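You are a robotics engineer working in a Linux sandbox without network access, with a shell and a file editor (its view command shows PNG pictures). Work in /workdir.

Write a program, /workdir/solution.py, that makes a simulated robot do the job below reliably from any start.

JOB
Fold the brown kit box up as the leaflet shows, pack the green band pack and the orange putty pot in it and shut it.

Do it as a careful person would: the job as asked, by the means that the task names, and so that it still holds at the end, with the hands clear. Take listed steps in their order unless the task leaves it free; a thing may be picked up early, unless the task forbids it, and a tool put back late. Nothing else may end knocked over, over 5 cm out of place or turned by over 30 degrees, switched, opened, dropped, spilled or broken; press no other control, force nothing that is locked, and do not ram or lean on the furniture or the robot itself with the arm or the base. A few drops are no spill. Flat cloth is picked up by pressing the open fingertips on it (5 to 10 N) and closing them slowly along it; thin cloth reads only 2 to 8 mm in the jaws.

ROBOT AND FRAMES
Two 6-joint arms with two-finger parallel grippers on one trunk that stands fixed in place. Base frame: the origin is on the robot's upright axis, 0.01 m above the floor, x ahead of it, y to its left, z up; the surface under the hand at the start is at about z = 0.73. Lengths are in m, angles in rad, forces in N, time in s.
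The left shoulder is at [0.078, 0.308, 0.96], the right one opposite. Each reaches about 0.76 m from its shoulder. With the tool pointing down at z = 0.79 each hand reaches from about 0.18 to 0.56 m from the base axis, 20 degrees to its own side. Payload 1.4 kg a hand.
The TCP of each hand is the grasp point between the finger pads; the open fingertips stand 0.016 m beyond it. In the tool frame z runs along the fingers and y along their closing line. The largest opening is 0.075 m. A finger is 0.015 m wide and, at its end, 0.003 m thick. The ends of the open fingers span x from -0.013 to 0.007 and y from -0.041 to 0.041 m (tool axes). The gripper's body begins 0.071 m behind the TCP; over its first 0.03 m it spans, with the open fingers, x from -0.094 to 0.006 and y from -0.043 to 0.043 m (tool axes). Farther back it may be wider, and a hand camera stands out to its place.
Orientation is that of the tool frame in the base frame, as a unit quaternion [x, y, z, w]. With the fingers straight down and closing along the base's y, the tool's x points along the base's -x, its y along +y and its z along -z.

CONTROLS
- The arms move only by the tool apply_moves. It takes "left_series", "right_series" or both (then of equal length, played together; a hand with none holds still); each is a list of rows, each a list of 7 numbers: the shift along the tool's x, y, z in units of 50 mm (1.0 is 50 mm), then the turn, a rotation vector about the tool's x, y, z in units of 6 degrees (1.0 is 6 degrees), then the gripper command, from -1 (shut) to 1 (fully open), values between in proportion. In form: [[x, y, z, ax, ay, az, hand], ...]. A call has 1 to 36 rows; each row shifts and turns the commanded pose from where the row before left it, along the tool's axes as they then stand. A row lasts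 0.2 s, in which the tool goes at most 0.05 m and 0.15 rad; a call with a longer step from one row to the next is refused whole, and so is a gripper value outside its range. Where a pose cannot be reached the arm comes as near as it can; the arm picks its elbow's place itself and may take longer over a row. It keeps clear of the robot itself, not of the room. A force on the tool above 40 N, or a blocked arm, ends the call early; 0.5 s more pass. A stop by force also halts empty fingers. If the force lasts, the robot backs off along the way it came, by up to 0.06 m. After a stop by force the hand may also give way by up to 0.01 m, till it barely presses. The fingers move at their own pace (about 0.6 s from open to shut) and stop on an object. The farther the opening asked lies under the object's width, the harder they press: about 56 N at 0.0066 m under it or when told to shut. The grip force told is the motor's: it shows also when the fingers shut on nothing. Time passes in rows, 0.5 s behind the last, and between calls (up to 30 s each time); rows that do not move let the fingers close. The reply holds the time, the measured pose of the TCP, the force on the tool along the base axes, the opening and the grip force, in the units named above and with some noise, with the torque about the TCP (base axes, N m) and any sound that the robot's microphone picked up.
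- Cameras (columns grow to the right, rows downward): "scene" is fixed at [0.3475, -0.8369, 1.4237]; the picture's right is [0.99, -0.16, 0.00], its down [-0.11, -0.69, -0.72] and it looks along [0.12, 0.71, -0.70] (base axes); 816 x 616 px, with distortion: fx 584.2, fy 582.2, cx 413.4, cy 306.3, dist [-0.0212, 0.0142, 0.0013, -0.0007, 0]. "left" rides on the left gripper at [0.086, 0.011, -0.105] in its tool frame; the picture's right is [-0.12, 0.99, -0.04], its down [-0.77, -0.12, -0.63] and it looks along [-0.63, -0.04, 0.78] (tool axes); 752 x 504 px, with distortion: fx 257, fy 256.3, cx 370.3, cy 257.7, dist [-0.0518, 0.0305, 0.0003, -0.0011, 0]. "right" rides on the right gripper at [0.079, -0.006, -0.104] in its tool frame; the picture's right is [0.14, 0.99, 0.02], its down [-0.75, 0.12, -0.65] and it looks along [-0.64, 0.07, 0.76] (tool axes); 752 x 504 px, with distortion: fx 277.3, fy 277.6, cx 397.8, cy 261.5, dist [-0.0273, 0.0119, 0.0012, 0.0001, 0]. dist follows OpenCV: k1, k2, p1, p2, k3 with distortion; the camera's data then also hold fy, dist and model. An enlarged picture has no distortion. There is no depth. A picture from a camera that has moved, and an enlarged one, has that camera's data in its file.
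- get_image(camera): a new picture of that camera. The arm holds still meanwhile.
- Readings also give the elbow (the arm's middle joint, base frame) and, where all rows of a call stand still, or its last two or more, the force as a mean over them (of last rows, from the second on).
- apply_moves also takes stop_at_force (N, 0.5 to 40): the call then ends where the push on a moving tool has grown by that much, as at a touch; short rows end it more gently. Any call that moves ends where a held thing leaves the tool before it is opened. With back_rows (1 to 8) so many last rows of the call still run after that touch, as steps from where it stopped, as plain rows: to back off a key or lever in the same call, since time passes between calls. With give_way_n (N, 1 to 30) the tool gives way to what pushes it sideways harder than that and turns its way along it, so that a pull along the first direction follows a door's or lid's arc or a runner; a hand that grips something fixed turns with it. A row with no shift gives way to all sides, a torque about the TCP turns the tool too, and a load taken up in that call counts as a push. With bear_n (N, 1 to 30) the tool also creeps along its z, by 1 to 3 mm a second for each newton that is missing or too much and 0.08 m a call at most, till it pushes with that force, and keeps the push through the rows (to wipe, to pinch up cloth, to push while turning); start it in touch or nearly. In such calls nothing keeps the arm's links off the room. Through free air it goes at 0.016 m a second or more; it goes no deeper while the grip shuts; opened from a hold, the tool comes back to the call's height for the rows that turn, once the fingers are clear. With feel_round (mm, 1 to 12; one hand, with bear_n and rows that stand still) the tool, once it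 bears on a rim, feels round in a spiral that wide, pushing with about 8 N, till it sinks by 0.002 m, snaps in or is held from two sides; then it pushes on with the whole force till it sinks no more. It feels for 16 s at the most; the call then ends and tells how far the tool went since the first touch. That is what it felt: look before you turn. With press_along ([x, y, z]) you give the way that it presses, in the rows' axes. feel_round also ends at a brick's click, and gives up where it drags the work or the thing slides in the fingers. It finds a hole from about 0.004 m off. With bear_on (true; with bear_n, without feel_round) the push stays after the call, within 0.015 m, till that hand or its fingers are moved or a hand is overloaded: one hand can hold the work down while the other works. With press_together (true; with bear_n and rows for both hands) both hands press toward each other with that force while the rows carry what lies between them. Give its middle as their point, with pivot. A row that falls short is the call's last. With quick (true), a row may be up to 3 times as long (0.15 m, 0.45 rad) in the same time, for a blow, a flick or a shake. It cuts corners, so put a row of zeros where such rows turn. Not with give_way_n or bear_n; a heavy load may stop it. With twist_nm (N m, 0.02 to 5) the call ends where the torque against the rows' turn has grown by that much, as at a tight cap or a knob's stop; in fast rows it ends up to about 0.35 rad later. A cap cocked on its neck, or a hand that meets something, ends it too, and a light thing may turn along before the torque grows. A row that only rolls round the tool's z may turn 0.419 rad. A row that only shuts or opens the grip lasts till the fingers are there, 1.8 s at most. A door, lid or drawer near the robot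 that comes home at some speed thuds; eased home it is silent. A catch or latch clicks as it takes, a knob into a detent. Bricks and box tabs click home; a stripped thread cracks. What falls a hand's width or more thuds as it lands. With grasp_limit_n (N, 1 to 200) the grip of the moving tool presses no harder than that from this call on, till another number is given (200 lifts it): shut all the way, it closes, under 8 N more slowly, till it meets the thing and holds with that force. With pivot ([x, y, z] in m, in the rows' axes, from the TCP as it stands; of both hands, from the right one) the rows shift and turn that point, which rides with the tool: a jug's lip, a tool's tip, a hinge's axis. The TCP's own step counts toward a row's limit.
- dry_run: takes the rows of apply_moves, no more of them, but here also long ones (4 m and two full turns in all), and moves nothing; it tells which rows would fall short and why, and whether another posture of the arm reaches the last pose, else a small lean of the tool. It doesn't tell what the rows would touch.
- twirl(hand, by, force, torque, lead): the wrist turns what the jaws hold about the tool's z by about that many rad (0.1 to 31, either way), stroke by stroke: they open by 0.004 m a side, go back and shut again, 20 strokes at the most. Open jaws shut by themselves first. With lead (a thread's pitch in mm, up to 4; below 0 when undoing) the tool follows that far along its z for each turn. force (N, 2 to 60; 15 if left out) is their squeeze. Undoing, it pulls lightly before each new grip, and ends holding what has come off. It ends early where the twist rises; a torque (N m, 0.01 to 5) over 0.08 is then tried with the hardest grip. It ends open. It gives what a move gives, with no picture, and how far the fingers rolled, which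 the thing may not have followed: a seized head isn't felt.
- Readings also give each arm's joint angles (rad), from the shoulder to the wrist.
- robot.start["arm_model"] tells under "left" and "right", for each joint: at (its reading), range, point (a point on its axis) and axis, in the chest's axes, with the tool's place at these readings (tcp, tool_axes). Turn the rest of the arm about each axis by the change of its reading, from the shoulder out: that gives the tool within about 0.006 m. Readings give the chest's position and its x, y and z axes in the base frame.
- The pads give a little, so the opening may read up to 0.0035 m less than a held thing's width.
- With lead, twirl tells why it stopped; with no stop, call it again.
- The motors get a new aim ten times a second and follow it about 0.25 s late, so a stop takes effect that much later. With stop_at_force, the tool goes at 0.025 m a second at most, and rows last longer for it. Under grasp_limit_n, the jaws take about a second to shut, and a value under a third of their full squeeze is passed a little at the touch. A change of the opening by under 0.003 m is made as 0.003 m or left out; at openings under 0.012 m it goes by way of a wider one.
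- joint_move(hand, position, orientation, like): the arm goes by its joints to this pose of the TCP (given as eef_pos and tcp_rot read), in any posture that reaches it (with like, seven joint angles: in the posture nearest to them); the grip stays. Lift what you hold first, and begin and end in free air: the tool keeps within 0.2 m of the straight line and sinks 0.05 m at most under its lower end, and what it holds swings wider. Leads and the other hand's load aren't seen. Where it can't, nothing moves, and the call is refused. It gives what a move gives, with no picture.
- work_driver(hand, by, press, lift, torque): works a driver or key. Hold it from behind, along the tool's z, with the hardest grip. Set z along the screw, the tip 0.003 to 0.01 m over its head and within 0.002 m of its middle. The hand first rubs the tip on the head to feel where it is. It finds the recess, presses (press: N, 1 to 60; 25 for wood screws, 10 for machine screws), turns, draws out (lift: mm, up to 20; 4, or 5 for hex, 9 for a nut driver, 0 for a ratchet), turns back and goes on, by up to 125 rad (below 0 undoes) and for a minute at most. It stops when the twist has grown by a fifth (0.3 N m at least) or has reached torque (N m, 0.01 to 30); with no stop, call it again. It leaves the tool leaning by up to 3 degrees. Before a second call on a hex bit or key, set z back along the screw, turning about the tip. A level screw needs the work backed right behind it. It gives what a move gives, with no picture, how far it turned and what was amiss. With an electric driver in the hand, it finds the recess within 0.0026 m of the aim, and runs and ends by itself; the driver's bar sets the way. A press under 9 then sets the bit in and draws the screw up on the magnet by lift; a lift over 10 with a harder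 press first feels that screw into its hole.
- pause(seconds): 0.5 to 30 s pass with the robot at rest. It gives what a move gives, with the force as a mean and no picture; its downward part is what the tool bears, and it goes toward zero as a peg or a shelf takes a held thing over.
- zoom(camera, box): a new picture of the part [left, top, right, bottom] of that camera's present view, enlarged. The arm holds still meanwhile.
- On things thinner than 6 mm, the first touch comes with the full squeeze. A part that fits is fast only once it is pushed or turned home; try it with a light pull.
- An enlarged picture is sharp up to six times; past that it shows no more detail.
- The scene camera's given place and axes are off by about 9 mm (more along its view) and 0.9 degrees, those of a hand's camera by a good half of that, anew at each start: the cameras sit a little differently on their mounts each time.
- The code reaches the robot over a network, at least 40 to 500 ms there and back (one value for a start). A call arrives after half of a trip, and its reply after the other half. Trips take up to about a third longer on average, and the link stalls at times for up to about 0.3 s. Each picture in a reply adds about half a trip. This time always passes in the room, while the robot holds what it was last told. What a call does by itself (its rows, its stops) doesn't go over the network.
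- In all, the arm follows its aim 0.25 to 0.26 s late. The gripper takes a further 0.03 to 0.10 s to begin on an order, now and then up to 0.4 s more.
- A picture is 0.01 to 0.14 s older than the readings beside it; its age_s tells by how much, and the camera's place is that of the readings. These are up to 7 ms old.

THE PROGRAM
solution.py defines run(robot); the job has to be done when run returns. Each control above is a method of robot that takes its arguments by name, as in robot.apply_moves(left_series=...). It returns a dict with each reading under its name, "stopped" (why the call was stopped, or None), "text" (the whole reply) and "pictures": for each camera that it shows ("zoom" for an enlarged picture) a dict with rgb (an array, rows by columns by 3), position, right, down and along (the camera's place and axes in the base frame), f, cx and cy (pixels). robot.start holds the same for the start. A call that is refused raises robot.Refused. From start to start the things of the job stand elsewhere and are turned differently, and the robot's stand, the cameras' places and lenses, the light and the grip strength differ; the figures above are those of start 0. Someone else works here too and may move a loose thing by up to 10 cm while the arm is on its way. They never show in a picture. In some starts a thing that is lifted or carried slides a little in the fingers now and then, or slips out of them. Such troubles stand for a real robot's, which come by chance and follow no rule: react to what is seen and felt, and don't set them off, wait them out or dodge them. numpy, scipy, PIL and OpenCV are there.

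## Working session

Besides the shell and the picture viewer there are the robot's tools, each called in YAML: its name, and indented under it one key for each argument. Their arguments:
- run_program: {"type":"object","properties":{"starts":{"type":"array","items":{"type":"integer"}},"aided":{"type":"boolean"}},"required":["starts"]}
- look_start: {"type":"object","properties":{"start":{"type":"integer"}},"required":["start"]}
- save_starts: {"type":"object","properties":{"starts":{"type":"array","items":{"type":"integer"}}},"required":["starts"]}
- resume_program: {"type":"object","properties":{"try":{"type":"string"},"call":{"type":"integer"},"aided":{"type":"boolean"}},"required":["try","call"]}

Start 0 reads:
time_s: 0.0
left_eef_pos: [0.3721, 0.4618, 0.9404]
left_tcp_rot: [-0.005, 1.0, 0.003, -0.001]
left_ft_force: [0.6, -0.2, 0.1]
left_torque: [0.01, 0.0, 0.01]
left_finger_gap: 0.0749
left_gripper_force: 0.0
left_joint angles: [-0.424, 0.469, 0.0, 1.4, 1.272, 1.578, -0.414]
left_elbow: [0.1869, 0.3569, 1.1961]
right_eef_pos: [0.3407, -0.1996, 0.9429]
right_tcp_rot: [-0.005, 1.0, 0.004, 0.002]
right_ft_force: [-1.1, 0.5, -0.1]
right_torque: [0.01, -0.03, -0.03]
right_finger_gap: 0.0749
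right_gripper_force: 0.1
right_joint angles: [0.298, 0.262, 0.0, 1.674, 1.199, 1.564, 0.288]
right_elbow: [0.1451, -0.2739, 1.2149]
chest position: [-0.0001, 0.0002, 0.9599]
chest axes: [[1.0, 0.0, 0.0], [0.0, 1.0, 0.0], [0.0, 0.0, 1.0]]
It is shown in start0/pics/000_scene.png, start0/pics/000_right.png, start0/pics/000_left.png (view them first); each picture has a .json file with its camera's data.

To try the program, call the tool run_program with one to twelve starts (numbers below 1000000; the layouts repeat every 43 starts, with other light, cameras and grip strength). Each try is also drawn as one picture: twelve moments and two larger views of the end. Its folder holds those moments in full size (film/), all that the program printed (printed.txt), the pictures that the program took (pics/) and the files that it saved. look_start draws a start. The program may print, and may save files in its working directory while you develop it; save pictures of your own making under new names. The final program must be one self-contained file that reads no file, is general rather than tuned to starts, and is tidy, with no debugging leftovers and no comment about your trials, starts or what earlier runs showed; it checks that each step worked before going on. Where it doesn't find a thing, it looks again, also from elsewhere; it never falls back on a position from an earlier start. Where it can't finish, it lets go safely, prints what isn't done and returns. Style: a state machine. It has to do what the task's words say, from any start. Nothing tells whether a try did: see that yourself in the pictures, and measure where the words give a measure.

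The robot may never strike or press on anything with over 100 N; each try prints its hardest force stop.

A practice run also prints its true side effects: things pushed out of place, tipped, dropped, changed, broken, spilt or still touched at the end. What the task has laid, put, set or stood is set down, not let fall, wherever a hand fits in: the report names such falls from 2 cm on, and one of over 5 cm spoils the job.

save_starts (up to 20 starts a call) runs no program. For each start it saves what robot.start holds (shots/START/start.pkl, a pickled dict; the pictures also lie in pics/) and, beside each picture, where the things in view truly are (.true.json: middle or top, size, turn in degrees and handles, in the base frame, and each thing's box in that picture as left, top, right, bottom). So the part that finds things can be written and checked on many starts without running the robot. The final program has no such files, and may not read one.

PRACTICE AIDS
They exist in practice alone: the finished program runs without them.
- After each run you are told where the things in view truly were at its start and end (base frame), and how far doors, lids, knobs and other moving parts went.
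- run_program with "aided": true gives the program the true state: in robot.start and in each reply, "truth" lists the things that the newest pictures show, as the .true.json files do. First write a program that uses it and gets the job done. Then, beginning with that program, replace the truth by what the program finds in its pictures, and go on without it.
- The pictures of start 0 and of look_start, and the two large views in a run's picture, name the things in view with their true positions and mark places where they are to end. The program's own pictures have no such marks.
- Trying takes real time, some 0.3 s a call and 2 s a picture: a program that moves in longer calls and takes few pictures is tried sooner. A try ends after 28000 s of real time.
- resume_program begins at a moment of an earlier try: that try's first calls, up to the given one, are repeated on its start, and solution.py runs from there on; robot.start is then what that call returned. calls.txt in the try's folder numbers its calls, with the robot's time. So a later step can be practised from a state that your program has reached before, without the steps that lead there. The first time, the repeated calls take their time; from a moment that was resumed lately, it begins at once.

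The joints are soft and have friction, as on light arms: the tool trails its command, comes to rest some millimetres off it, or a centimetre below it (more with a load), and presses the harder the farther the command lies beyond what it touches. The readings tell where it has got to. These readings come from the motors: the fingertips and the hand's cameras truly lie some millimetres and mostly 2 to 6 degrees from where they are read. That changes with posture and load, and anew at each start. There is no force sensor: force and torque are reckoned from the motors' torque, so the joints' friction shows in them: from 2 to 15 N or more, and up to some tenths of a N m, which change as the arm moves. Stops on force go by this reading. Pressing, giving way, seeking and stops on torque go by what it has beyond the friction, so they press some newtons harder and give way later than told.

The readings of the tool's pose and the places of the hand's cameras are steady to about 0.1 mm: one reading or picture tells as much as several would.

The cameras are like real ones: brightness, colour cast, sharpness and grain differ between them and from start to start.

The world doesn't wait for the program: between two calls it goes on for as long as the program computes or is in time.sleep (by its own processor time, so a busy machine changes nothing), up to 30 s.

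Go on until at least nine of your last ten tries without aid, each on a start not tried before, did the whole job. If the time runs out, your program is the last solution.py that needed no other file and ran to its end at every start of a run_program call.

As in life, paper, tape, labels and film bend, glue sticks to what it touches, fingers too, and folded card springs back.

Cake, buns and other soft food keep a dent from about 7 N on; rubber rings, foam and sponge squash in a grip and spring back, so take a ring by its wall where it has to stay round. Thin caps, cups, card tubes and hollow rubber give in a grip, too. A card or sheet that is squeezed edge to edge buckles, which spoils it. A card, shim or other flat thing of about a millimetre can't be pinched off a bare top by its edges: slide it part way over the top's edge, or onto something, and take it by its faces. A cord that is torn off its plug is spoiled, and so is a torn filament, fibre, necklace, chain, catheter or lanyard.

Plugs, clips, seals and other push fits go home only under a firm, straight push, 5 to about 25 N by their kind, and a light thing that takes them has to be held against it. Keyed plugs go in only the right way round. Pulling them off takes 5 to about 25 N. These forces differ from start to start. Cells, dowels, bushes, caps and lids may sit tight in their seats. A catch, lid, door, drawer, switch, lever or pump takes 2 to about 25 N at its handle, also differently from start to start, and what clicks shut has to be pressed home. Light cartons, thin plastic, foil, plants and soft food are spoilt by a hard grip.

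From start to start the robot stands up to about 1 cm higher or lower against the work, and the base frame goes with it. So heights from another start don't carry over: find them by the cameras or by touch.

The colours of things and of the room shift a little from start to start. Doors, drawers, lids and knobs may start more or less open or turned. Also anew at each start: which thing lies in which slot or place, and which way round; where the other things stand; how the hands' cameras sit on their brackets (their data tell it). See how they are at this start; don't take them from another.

```bash
cd /workdir; ls -laR . | head -50; cat start0/pics/*.json; nproc; free -g; python3 -V; pip list 2>/dev/null
```

```text
.:
total 16
drwxr-xr-x  4 agent agent 4096 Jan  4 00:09 .
drwxr-xr-x 22 root  root  4096 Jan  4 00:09 ..
drwxr-xr-x  2 agent agent 4096 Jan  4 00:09 pics
drwxr-xr-x  3 agent agent 4096 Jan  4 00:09 start0

./pics:
total 8
drwxr-xr-x 2 agent agent 4096 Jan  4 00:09 .
drwxr-xr-x 4 agent agent 4096 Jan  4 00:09 ..

./start0:
total 12
drwxr-xr-x 3 agent agent 4096 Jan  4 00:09 .
drwxr-xr-x 4 agent agent 4096 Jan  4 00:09 ..
drwxr-xr-x 2 agent agent 4096 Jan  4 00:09 pics

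./start0/pics:
total 1596
drwxr-xr-x 2 agent agent   4096 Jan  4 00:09 .
drwxr-xr-x 3 agent agent   4096 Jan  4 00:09 ..
-rw-r--r-- 1 agent agent    278 Jan  1  1970 000_left.json
-rw-r--r-- 1 agent agent 544403 Jan  1  1970 000_left.png
-rw-r--r-- 1 agent agent    276 Jan  1  1970 000_right.json
-rw-r--r-- 1 agent agent 451970 Jan  1  1970 000_right.png
-rw-r--r-- 1 agent agent    276 Jan  1  1970 000_scene.json
-rw-r--r-- 1 agent agent 613800 Jan  1  1970 000_scene.png
{"position": [0.2861, 0.4708, 1.0466], "right": [0.1082, 0.9929, 0.0488], "down": [0.7733, -0.1149, 0.6235], "along": [0.6247, -0.0298, -0.7803], "f": 257.0, "cx": 370.3, "cy": 257.7, "fy": 256.3, "dist": [-0.0518, 0.0305, 0.0003, -0.0011, 0], "model": "radial", "age_s": 0.112}{"position": [0.261, -0.2056, 1.0463], "right": [-0.1473, 0.989, -0.0108], "down": [0.7508, 0.1189, 0.6497], "along": [0.6439, 0.0876, -0.7601], "f": 277.3, "cx": 397.8, "cy": 261.5, "fy": 277.6, "dist": [-0.0273, 0.0119, 0.0012, 0.0001, 0], "model": "radial", "age_s": 0.118}{"position": [0.3475, -0.8369, 1.4237], "right": [0.9866, -0.163, 0.0], "down": [-0.1133, -0.6858, -0.7189], "along": [0.1172, 0.7093, -0.6951], "f": 584.2, "cx": 413.4, "cy": 306.3, "fy": 582.2, "dist": [-0.0212, 0.0142, 0.0013, -0.0007, 0], "model": "radial", "age_s": 0.12}2
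               total        used        free      shared  buff/cache   available
Mem:               3           0           3           0           0           3
Swap:              0           0           0
Python 3.13.15
```

View /workdir/start0/pics/000_scene.png

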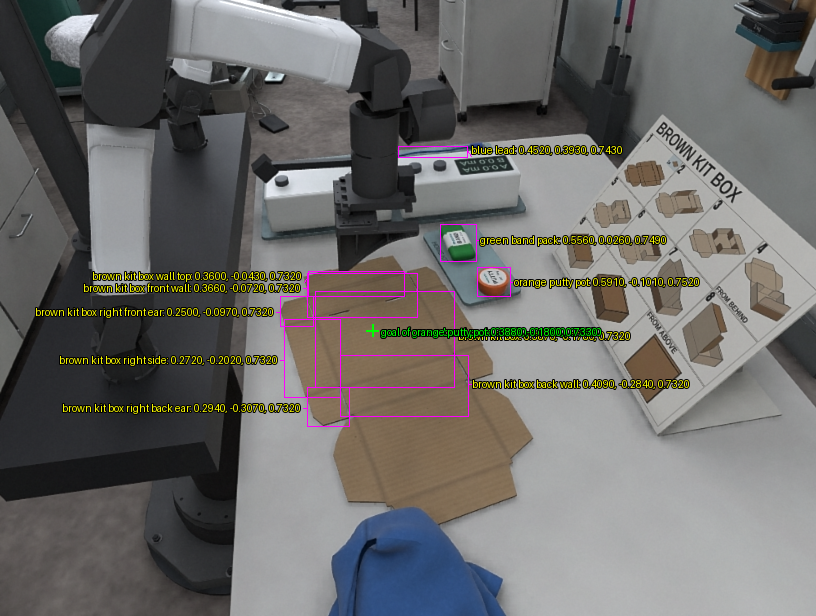

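View /workdir/start0/pics/000_right.png

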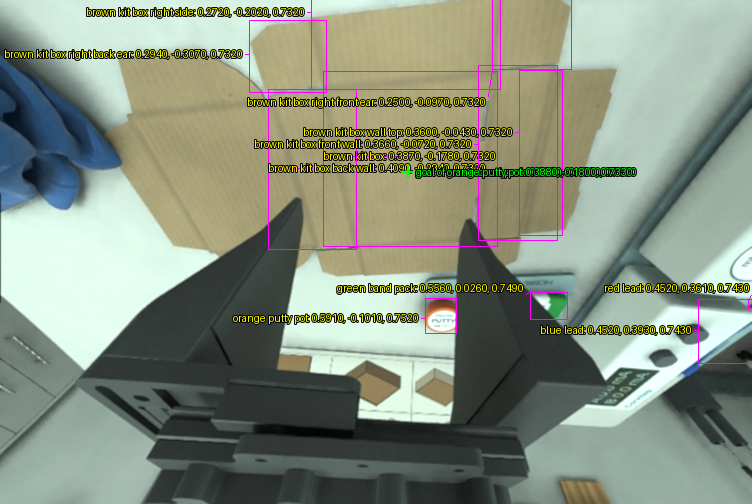

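View /workdir/start0/pics/000_left.png

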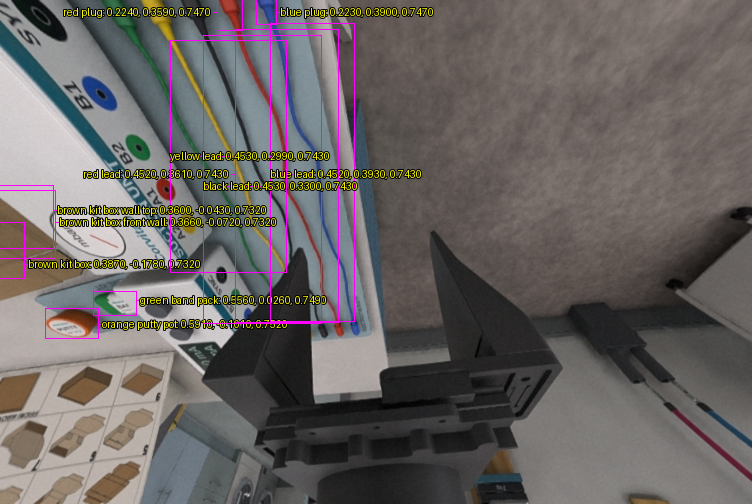

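```bash
cd /workdir; cat > solution.py <<'EOF'
import numpy as np, pickle
from PIL import Image
def run(robot):
    print({k:(v if k not in('pictures',) else list(v)) for k,v in robot.start.items()})
    print([m for m in dir(robot) if not m.startswith('_')])
    for i,b in enumerate([[550,110,816,440],[590,140,726,243],[680,185,816,330],[560,190,700,300],[580,250,740,410],[270,240,550,540]]):
        r=robot.zoom(camera='scene',box=b)
        print(r['text'])
        Image.fromarray(r['pictures']['zoom']['rgb']).save(f'z{i}.png')
EOF
python3 -c "import numpy,scipy,cv2,PIL;print(numpy.__version__,scipy.__version__,cv2.__version__,PIL.__version__)"; python3 -c "import matplotlib"; python3 -c "import mujoco"; python3 -c "import torch"; python3 -c "import sklearn"; which gcc g++
```

```text
2.3.5 1.16.1 4.12.0 12.3.0Traceback (most recent call last):
  File "<string>", line 1, in <module>
    import matplotlib
ModuleNotFoundError: No module named 'matplotlib'
Traceback (most recent call last):
  File "<string>", line 1, in <module>
    import torch
ModuleNotFoundError: No module named 'torch'
Traceback (most recent call last):
  File "<string>", line 1, in <module>
    import sklearn
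ModuleNotFoundError: No module named 'sklearn'
which: no gcc in (/usr/local/sbin:/usr/local/bin:/usr/sbin:/usr/bin:/sbin:/bin)
which: no g++ in (/usr/local/sbin:/usr/local/bin:/usr/sbin:/usr/bin:/sbin:/bin)
```

run_program:
  starts: [0]
  aided: true

```text
start 0: the program ran to its end; ended at 3 s after 6 calls; force stops 0; side effects: none; picture: runs/001_start0/film.png
truly, at the start (base frame, m): brown kit box middle [0.387, -0.178, 0.732], turned -168.0 degrees; green band pack middle [0.556, 0.026, 0.749], turned 94.0 degrees; brown kit box inside top [0.388, -0.18, 0.733], turned -168.0 degrees; orange putty pot middle [0.591, -0.101, 0.752], turned 96.0 degrees; blue lead middle [0.452, 0.393, 0.743]; brown kit box right side middle [0.272, -0.202, 0.732], turned to -0.0 degrees (shut 90.0, open 0.0); red lead middle [0.452, 0.361, 0.743]; brown kit box back wall middle [0.409, -0.284, 0.732], turned to 0.0 degrees (shut 90.0, open 0.0); brown kit box right back ear middle [0.294, -0.307, 0.732], turned to -0.0 degrees (shut 90.0, open 0.0); black lead middle [0.453, 0.33, 0.743]; brown kit box front wall middle [0.366, -0.072, 0.732], turned to 0.1 degrees (shut 90.0, open 0.0); brown kit box right front ear middle [0.25, -0.097, 0.732], turned to 0.1 degrees (shut 90.0, open 0.0); blue plug middle [0.223, 0.39, 0.747], turned 90.0 degrees; red plug middle [0.224, 0.359, 0.747], turned -88.0 degrees; yellow lead middle [0.453, 0.299, 0.743]; brown kit box wall top middle [0.36, -0.043, 0.732], turned to 0.0 degrees (shut 90.0, open 0.0)
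truly, at the end (base frame, m): brown kit box middle [0.387, -0.178, 0.732], turned -168.0 degrees; green band pack middle [0.556, 0.026, 0.749], turned 94.0 degrees; brown kit box inside top [0.388, -0.18, 0.733], turned -168.0 degrees; orange putty pot middle [0.591, -0.101, 0.752], turned 96.0 degrees; blue lead middle [0.452, 0.393, 0.743]; brown kit box right side middle [0.272, -0.202, 0.732], turned to -0.0 degrees (shut 90.0, open 0.0); red lead middle [0.452, 0.361, 0.743]; brown kit box back wall middle [0.409, -0.284, 0.732], turned to 0.0 degrees (shut 90.0, open 0.0); brown kit box right back ear middle [0.294, -0.307, 0.732], turned to -0.0 degrees (shut 90.0, open 0.0); black lead middle [0.453, 0.33, 0.743]; brown kit box front wall middle [0.366, -0.072, 0.732], turned to 0.1 degrees (shut 90.0, open 0.0); brown kit box right front ear middle [0.25, -0.097, 0.732], turned to 0.1 degrees (shut 90.0, open 0.0); blue plug middle [0.223, 0.39, 0.747], turned 90.0 degrees; red plug middle [0.224, 0.359, 0.747], turned -88.0 degrees; yellow lead middle [0.453, 0.299, 0.743]; brown kit box wall top middle [0.36, -0.043, 0.732], turned to 0.0 degrees (shut 90.0, open 0.0)
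truly, parts that move: brown kit box right side turns from 90 (shut) to 0 (open) degrees: -0 at the start, -0 to -0 on the way, -0 at the end; brown kit box back wall turns from 90 (shut) to 0 (open) degrees: 0 at the start, 0 to 0 on the way, 0 at the end; brown kit box right back ear turns from 90 (shut) to 0 (open) degrees: -0 at the start, -0 to -0 on the way, -0 at the end; brown kit box front wall turns from 90 (shut) to 0 (open) degrees: 0.1 at the start, 0.1 to 0.1 on the way, 0.1 at the end; brown kit box right front ear turns from 90 (shut) to 0 (open) degrees: 0.1 at the start, 0.1 to 0.1 on the way, 0.1 at the end; brown kit box wall top turns from 90 (shut) to 0 (open) degrees: 0 at the start, 0 to 0 on the way, 0 at the end
g', 'centre': [0.223, 0.39, 0.747], 'size': [0.014, 0.014, 0.048], 'yaw': 90.0, 'tilt': 90, 'foot_top_z': [0.74, 0.754]}, {'name': 'red plug', 'centre': [0.224, 0.359, 0.747], 'size': [0.014, 0.014, 0.048], 'yaw': -88.0, 'tilt': 90, 'foot_top_z': [0.74, 0.754]}, {'name': 'yellow lead', 'centre': [0.453, 0.299, 0.743], 'corners': [[0.66, 0.301, 0.747], [0.246, 0.297, 0.747], [0.246, 0.297, 0.747], [0.66, 0.301, 0.747]], 'top_z': 0.747}, {'name': 'brown kit box wall top', 'centre': [0.36, -0.043, 0.732], 'moves': 'turns', 'axis': [0.98, 0.2, 0.0], 'pivot': [0.36, -0.046, 0.732], 'now': 0.0, 'shut_open': [90.0, 0.0]}], 'pictures': ['scene', 'right', 'left'], 'arm_model': {'left': {'at': [-0.42429, 0.46897, 0.0, 1.4001, 1.27147, 1.57813, -0.41417], 'range': [[-2.58309, 3.01942], [-1.53589, 2.05949], [0.0, 0.0], [0.03491, 3.05433], [-1.53589, 1.53589], [0.03491, 3.10669], [-2.05949, 2.05949]], 'point': [[0.06, 0.3, -0.0409], [0.0782, 0.3082, 0.0], [0.0782, 0.3082, 0.0], [0.187, 0.3573, 0.2355], [0.4165, 0.461, 0.2209], [0.4525, 0.4773, 0.1469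], [0.4165, 0.4613, 0.1116]], 'axis': [[0.0, 0.0, -1.0], [-0.4116, 0.9114, 0.0], [0.0, 0.0, 0.0], [-0.4116, 0.9114, 0.0], [-0.4116, 0.9114, 0.0], [0.9114, 0.4116, 0.0012], [0.0019, -0.0071, 1.0]], 'slides': [False, False, False, False, False, False, False], 'tcp': [0.3722, 0.4618, -0.0193], 'tool_axes': [[-0.9999, -0.0101, 0.0018], [-0.0101, 0.9999, 0.0071], [-0.0019, 0.0071, -1.0]]}, 'right': {'at': [0.29758, 0.26232, 0.0, 1.67464, 1.19939, 1.56382, 0.28798], 'range': [[-2.58309, 3.01942], [-1.53589, 2.05949], [0.0, 0.0], [0.03491, 3.05433], [-1.53589, 1.53589], [0.03491, 3.10669], [-2.05949, 2.05949]], 'point': [[0.06, -0.3, -0.0409], [0.0791, -0.2941, 0.0], [0.0791, -0.2941, 0.0], [0.1446, -0.274, 0.255], [0.3838, -0.2006, 0.2233], [0.422, -0.189, 0.1495], [0.3843, -0.2003, 0.114]], 'axis': [[0.0, 0.0, 1.0], [-0.2933, 0.956, 0.0], [0.0, 0.0, 0.0], [-0.2933, 0.956, 0.0], [-0.2933, 0.956, 0.0], [-0.956, -0.2933, -0.0053], [0.003, 0.0082, -1.0]], 'slides': [False, False, False, False, False, False, False], 'tcp': [0.3407, -0.1996, -0.0171], 'tool_axes': [[-1.0, -0.0097, -0.0031], [-0.0097, 0.9999, 0.0082], [0.003, 0.0082, -1.0]]}}}
['Refused', 'start']
1.83 times; it has an f, cx and cy of its own
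5.85 times; it has an f, cx and cy of its own
4.16 times; it has an f, cx and cy of its own
5.50 times; it has an f, cx and cy of its own
3.79 times; it has an f, cx and cy of its own
2.03 times; it has an f, cx and cy of its own
```

save_starts:
  starts: [0,1,2,3,4,5,6,7,8,9,10,11,12,13,14,15,16,17,18,19]

```text
shots/0: start.pkl, pics/000_scene.true.json, pics/000_right.true.json, pics/000_left.true.json
shots/1: start.pkl, pics/000_scene.true.json, pics/000_right.true.json, pics/000_left.true.json
shots/2: start.pkl, pics/000_scene.true.json, pics/000_right.true.json, pics/000_left.true.json
shots/3: start.pkl, pics/000_scene.true.json, pics/000_right.true.json, pics/000_left.true.json
shots/4: start.pkl, pics/000_scene.true.json, pics/000_right.true.json, pics/000_left.true.json
shots/5: start.pkl, pics/000_scene.true.json, pics/000_right.true.json, pics/000_left.true.json
shots/6: start.pkl, pics/000_scene.true.json, pics/000_right.true.json, pics/000_left.true.json
shots/7: start.pkl, pics/000_scene.true.json, pics/000_right.true.json, pics/000_left.true.json
shots/8: start.pkl, pics/000_scene.true.json, pics/000_right.true.json, pics/000_left.true.json
shots/9: start.pkl, pics/000_scene.true.json, pics/000_right.true.json, pics/000_left.true.json
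shots/10: start.pkl, pics/000_scene.true.json, pics/000_right.true.json, pics/000_left.true.json
shots/11: start.pkl, pics/000_scene.true.json, pics/000_right.true.json, pics/000_left.true.json
shots/12: start.pkl, pics/000_scene.true.json, pics/000_right.true.json, pics/000_left.true.json
shots/13: start.pkl, pics/000_scene.true.json, pics/000_right.true.json, pics/000_left.true.json
shots/14: start.pkl, pics/000_scene.true.json, pics/000_right.true.json, pics/000_left.true.json
shots/15: start.pkl, pics/000_scene.true.json, pics/000_right.true.json, pics/000_left.true.json
shots/16: start.pkl, pics/000_scene.true.json, pics/000_right.true.json, pics/000_left.true.json
shots/17: start.pkl, pics/000_scene.true.json, pics/000_right.true.json, pics/000_left.true.json
shots/18: start.pkl, pics/000_scene.true.json, pics/000_right.true.json, pics/000_left.true.json
shots/19: start.pkl, pics/000_scene.true.json, pics/000_right.true.json, pics/000_left.true.json
```

```bash
cd /workdir; ls -R runs/001_start0 shots/0; cat runs/001_start0/printed.txt | head -c 9000; cat runs/001_start0/calls.txt
```

```text
runs/001_start0:
calls.txt
film
film.png
pics
printed.txt
solution.py
z0.png
z1.png
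z2.png
z3.png
z4.png
z5.png

runs/001_start0/film:
00_0s.png
01_0s.png
02_0s.png
03_0s.png
04_0s.png
05_0s.png
06_3s.png
07_3s.png
08_3s.png
09_3s.png
10_3s.png
11_3s.png

runs/001_start0/pics:
000_left.json
000_left.png
000_right.json
000_right.png
000_scene.json
000_scene.png
001_zoom.json
001_zoom.png
002_zoom.json
002_zoom.png
003_zoom.json
003_zoom.png
004_zoom.json
004_zoom.png
005_zoom.json
005_zoom.png
006_zoom.json
006_zoom.png

shots/0:
pics
start.pkl

shots/0/pics:
000_left.json
000_left.png
000_left.true.json
000_right.json
000_right.png
000_right.true.json
000_scene.json
000_scene.png
000_scene.true.json
{'stopped': None, 'text': 'time_s: 0.0\nleft_eef_pos: [0.3721, 0.4618, 0.9404]\nleft_tcp_rot: [-0.005, 1.0, 0.003, -0.001]\nleft_ft_force: [0.6, -0.2, 0.1]\nleft_torque: [0.01, 0.0, 0.01]\nleft_finger_gap: 0.0749\nleft_gripper_force: 0.0\nleft_joint angles: [-0.424, 0.469, 0.0, 1.4, 1.272, 1.578, -0.414]\nleft_elbow: [0.1869, 0.3569, 1.1961]\nright_eef_pos: [0.3407, -0.1996, 0.9429]\nright_tcp_rot: [-0.005, 1.0, 0.004, 0.002]\nright_ft_force: [-1.1, 0.5, -0.1]\nright_torque: [0.01, -0.03, -0.03]\nright_finger_gap: 0.0749\nright_gripper_force: 0.1\nright_joint angles: [0.298, 0.262, 0.0, 1.674, 1.199, 1.564, 0.288]\nright_elbow: [0.1451, -0.2739, 1.2149]\nchest position: [-0.0001, 0.0002, 0.9599]\nchest axes: [[1.0, 0.0, 0.0], [0.0, 1.0, 0.0], [0.0, 0.0, 1.0]]', 'time_s': 0.0, 'left_eef_pos': [0.3721, 0.4618, 0.9404], 'left_tcp_rot': [-0.005, 1.0, 0.003, -0.001], 'left_ft_force': [0.6, -0.2, 0.1], 'left_torque': [0.01, 0.0, 0.01], 'left_finger_gap': 0.0749, 'left_gripper_force': 0.0, 'left_joint angles': [-0.424, 0.469, 0.0, 1.4, 1.272, 1.578, -0.414], 'left_elbow': [0.1869, 0.3569, 1.1961], 'right_eef_pos': [0.3407, -0.1996, 0.9429], 'right_tcp_rot': [-0.005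, 1.0, 0.004, 0.002], 'right_ft_force': [-1.1, 0.5, -0.1], 'right_torque': [0.01, -0.03, -0.03], 'right_finger_gap': 0.0749, 'right_gripper_force': 0.1, 'right_joint angles': [0.298, 0.262, 0.0, 1.674, 1.199, 1.564, 0.288], 'right_elbow': [0.1451, -0.2739, 1.2149], 'chest position': [-0.0001, 0.0002, 0.9599], 'chest axes': [[1.0, 0.0, 0.0], [0.0, 1.0, 0.0], [0.0, 0.0, 1.0]], 'truth': [{'name': 'brown kit box', 'centre': [0.387, -0.178, 0.732], 'size': [0.183, 0.163, 0.003], 'yaw': -168.0, 'tilt': 0, 'foot_top_z': [0.73, 0.733]}, {'name': 'green band pack', 'centre': [0.556, 0.026, 0.749], 'size': [0.1, 0.046, 0.018], 'yaw': 94.0, 'tilt': 0, 'foot_top_z': [0.74, 0.758]}, {'name': 'brown kit box inside', 'top': [0.388, -0.18, 0.733], 'size': [0.156, 0.126], 'yaw': -168.0}, {'name': 'orange putty pot', 'centre': [0.591, -0.101, 0.752], 'size': [0.056, 0.056, 0.024], 'yaw': 96.0, 'tilt': 0, 'foot_top_z': [0.74, 0.764]}, {'name': 'blue lead', 'centre': [0.452, 0.393, 0.743], 'corners': [[0.659, 0.394, 0.747], [0.245, 0.39, 0.747], [0.245, 0.39, 0.747], [0.659, 0.394, 0.747]], 'top_z': 0.747}, {'name': 'brown kit box right side', 'centre': [0.272, -0.202, 0.732], 'moves': 'turns', 'axis': [-0.2, 0.98, 0.0], 'pivot': [0.298, -0.197, 0.732], 'now': -0.0, 'shut_open': [90.0, 0.0]}, {'name': 'red lead', 'centre': [0.452, 0.361, 0.743], 'corners': [[0.659, 0.363, 0.747], [0.245, 0.359, 0.747], [0.245, 0.359, 0.747], [0.659, 0.363, 0.747]], 'top_z': 0.747}, {'name': 'brown kit box back wall', 'centre': [0.409, -0.284, 0.732], 'moves': 'turns', 'axis': [-0.98, -0.2, 0.0], 'pivot': [0.404, -0.258, 0.732], 'now': 0.0, 'shut_open': [90.0, 0.0]}, {'name': 'brown kit box right back ear', 'centre': [0.294, -0.307, 0.732], 'handles': [[0.302, -0.329, 0.732]], 'moves': 'turns', 'axis': [-0.98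, -0.2, 0.0], 'pivot': [0.287, -0.279, 0.732], 'now': -0.0, 'shut_open': [90.0, 0.0]}, {'name': 'black lead', 'centre': [0.453, 0.33, 0.743], 'corners': [[0.66, 0.332, 0.747], [0.246, 0.328, 0.747], [0.246, 0.328, 0.747], [0.66, 0.332, 0.747]], 'top_z': 0.747}, {'name': 'brown kit box front wall', 'centre': [0.366, -0.072, 0.732], 'moves': 'turns', 'axis': [0.98, 0.2, 0.0], 'pivot': [0.371, -0.098, 0.732], 'now': 0.1, 'shut_open': [90.0, 0.0]}, {'name': 'brown kit box right front ear', 'centre': [0.25, -0.097, 0.732], 'handles': [[0.25, -0.074, 0.732]], 'moves': 'turns', 'axis': [0.98, 0.2, 0.0], 'pivot': [0.255, -0.126, 0.732], 'now': 0.1, 'shut_open': [90.0, 0.0]}, {'name': 'blue plug', 'centre': [0.223, 0.39, 0.747], 'size': [0.014, 0.014, 0.048], 'yaw': 90.0, 'tilt': 90, 'foot_top_z': [0.74, 0.754]}, {'name': 'red plug', 'centre': [0.224, 0.359, 0.747], 'size': [0.014, 0.014, 0.048], 'yaw': -88.0, 'tilt': 90, 'foot_top_z': [0.74, 0.754]}, {'name': 'yellow lead', 'centre': [0.453, 0.299, 0.743], 'corners': [[0.66, 0.301, 0.747], [0.246, 0.297, 0.747], [0.246, 0.297, 0.747], [0.66, 0.301, 0.747]], 'top_z': 0.747}, {'name': 'brown kit box wall top', 'centre': [0.36, -0.043, 0.732], 'moves': 'turns', 'axis': [0.98, 0.2, 0.0], 'pivot': [0.36, -0.046, 0.732], 'now': 0.0, 'shut_open': [90.0, 0.0]}], 'pictures': ['scene', 'right', 'left'], 'arm_model': {'left': {'at': [-0.42429, 0.46897, 0.0, 1.4001, 1.27147, 1.57813, -0.41417], 'range': [[-2.58309, 3.01942], [-1.53589, 2.05949], [0.0, 0.0], [0.03491, 3.05433], [-1.53589, 1.53589], [0.03491, 3.10669], [-2.05949, 2.05949]], 'point': [[0.06, 0.3, -0.0409], [0.0782, 0.3082, 0.0], [0.0782, 0.3082, 0.0], [0.187, 0.3573, 0.2355], [0.4165, 0.461, 0.2209], [0.4525, 0.4773, 0.1469], [0.4165, 0.4613, 0.1116]], 'axis': [[0.0, 0.0, -1.0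], [-0.4116, 0.9114, 0.0], [0.0, 0.0, 0.0], [-0.4116, 0.9114, 0.0], [-0.4116, 0.9114, 0.0], [0.9114, 0.4116, 0.0012], [0.0019, -0.0071, 1.0]], 'slides': [False, False, False, False, False, False, False], 'tcp': [0.3722, 0.4618, -0.0193], 'tool_axes': [[-0.9999, -0.0101, 0.0018], [-0.0101, 0.9999, 0.0071], [-0.0019, 0.0071, -1.0]]}, 'right': {'at': [0.29758, 0.26232, 0.0, 1.67464, 1.19939, 1.56382, 0.28798], 'range': [[-2.58309, 3.01942], [-1.53589, 2.05949], [0.0, 0.0], [0.03491, 3.05433], [-1.53589, 1.53589], [0.03491, 3.10669], [-2.05949, 2.05949]], 'point': [[0.06, -0.3, -0.0409], [0.0791, -0.2941, 0.0], [0.0791, -0.2941, 0.0], [0.1446, -0.274, 0.255], [0.3838, -0.2006, 0.2233], [0.422, -0.189, 0.1495], [0.3843, -0.2003, 0.114]], 'axis': [[0.0, 0.0, 1.0], [-0.2933, 0.956, 0.0], [0.0, 0.0, 0.0], [-0.2933, 0.956, 0.0], [-0.2933, 0.956, 0.0], [-0.956, -0.2933, -0.0053], [0.003, 0.0082, -1.0]], 'slides': [False, False, False, False, False, False, False], 'tcp': [0.3407, -0.1996, -0.0171], 'tool_axes': [[-1.0, -0.0097, -0.0031], [-0.0097, 0.9999, 0.0082], [0.003, 0.0082, -1.0]]}}}
['Refused', 'start']
1.83 times; it has an f, cx and cy of its own
5.85 times; it has an f, cx and cy of its own
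4.16 times; it has an f, cx and cy of its own
5.50 times; it has an f, cx and cy of its own
3.79 times; it has an f, cx and cy of its own
2.03 times; it has an f, cx and cy of its own
1 0.1 s zoom
2 0.6 s zoom
3 1.1 s zoom
4 1.6 s zoom
5 2.1 s zoom
6 2.6 s zoom
```

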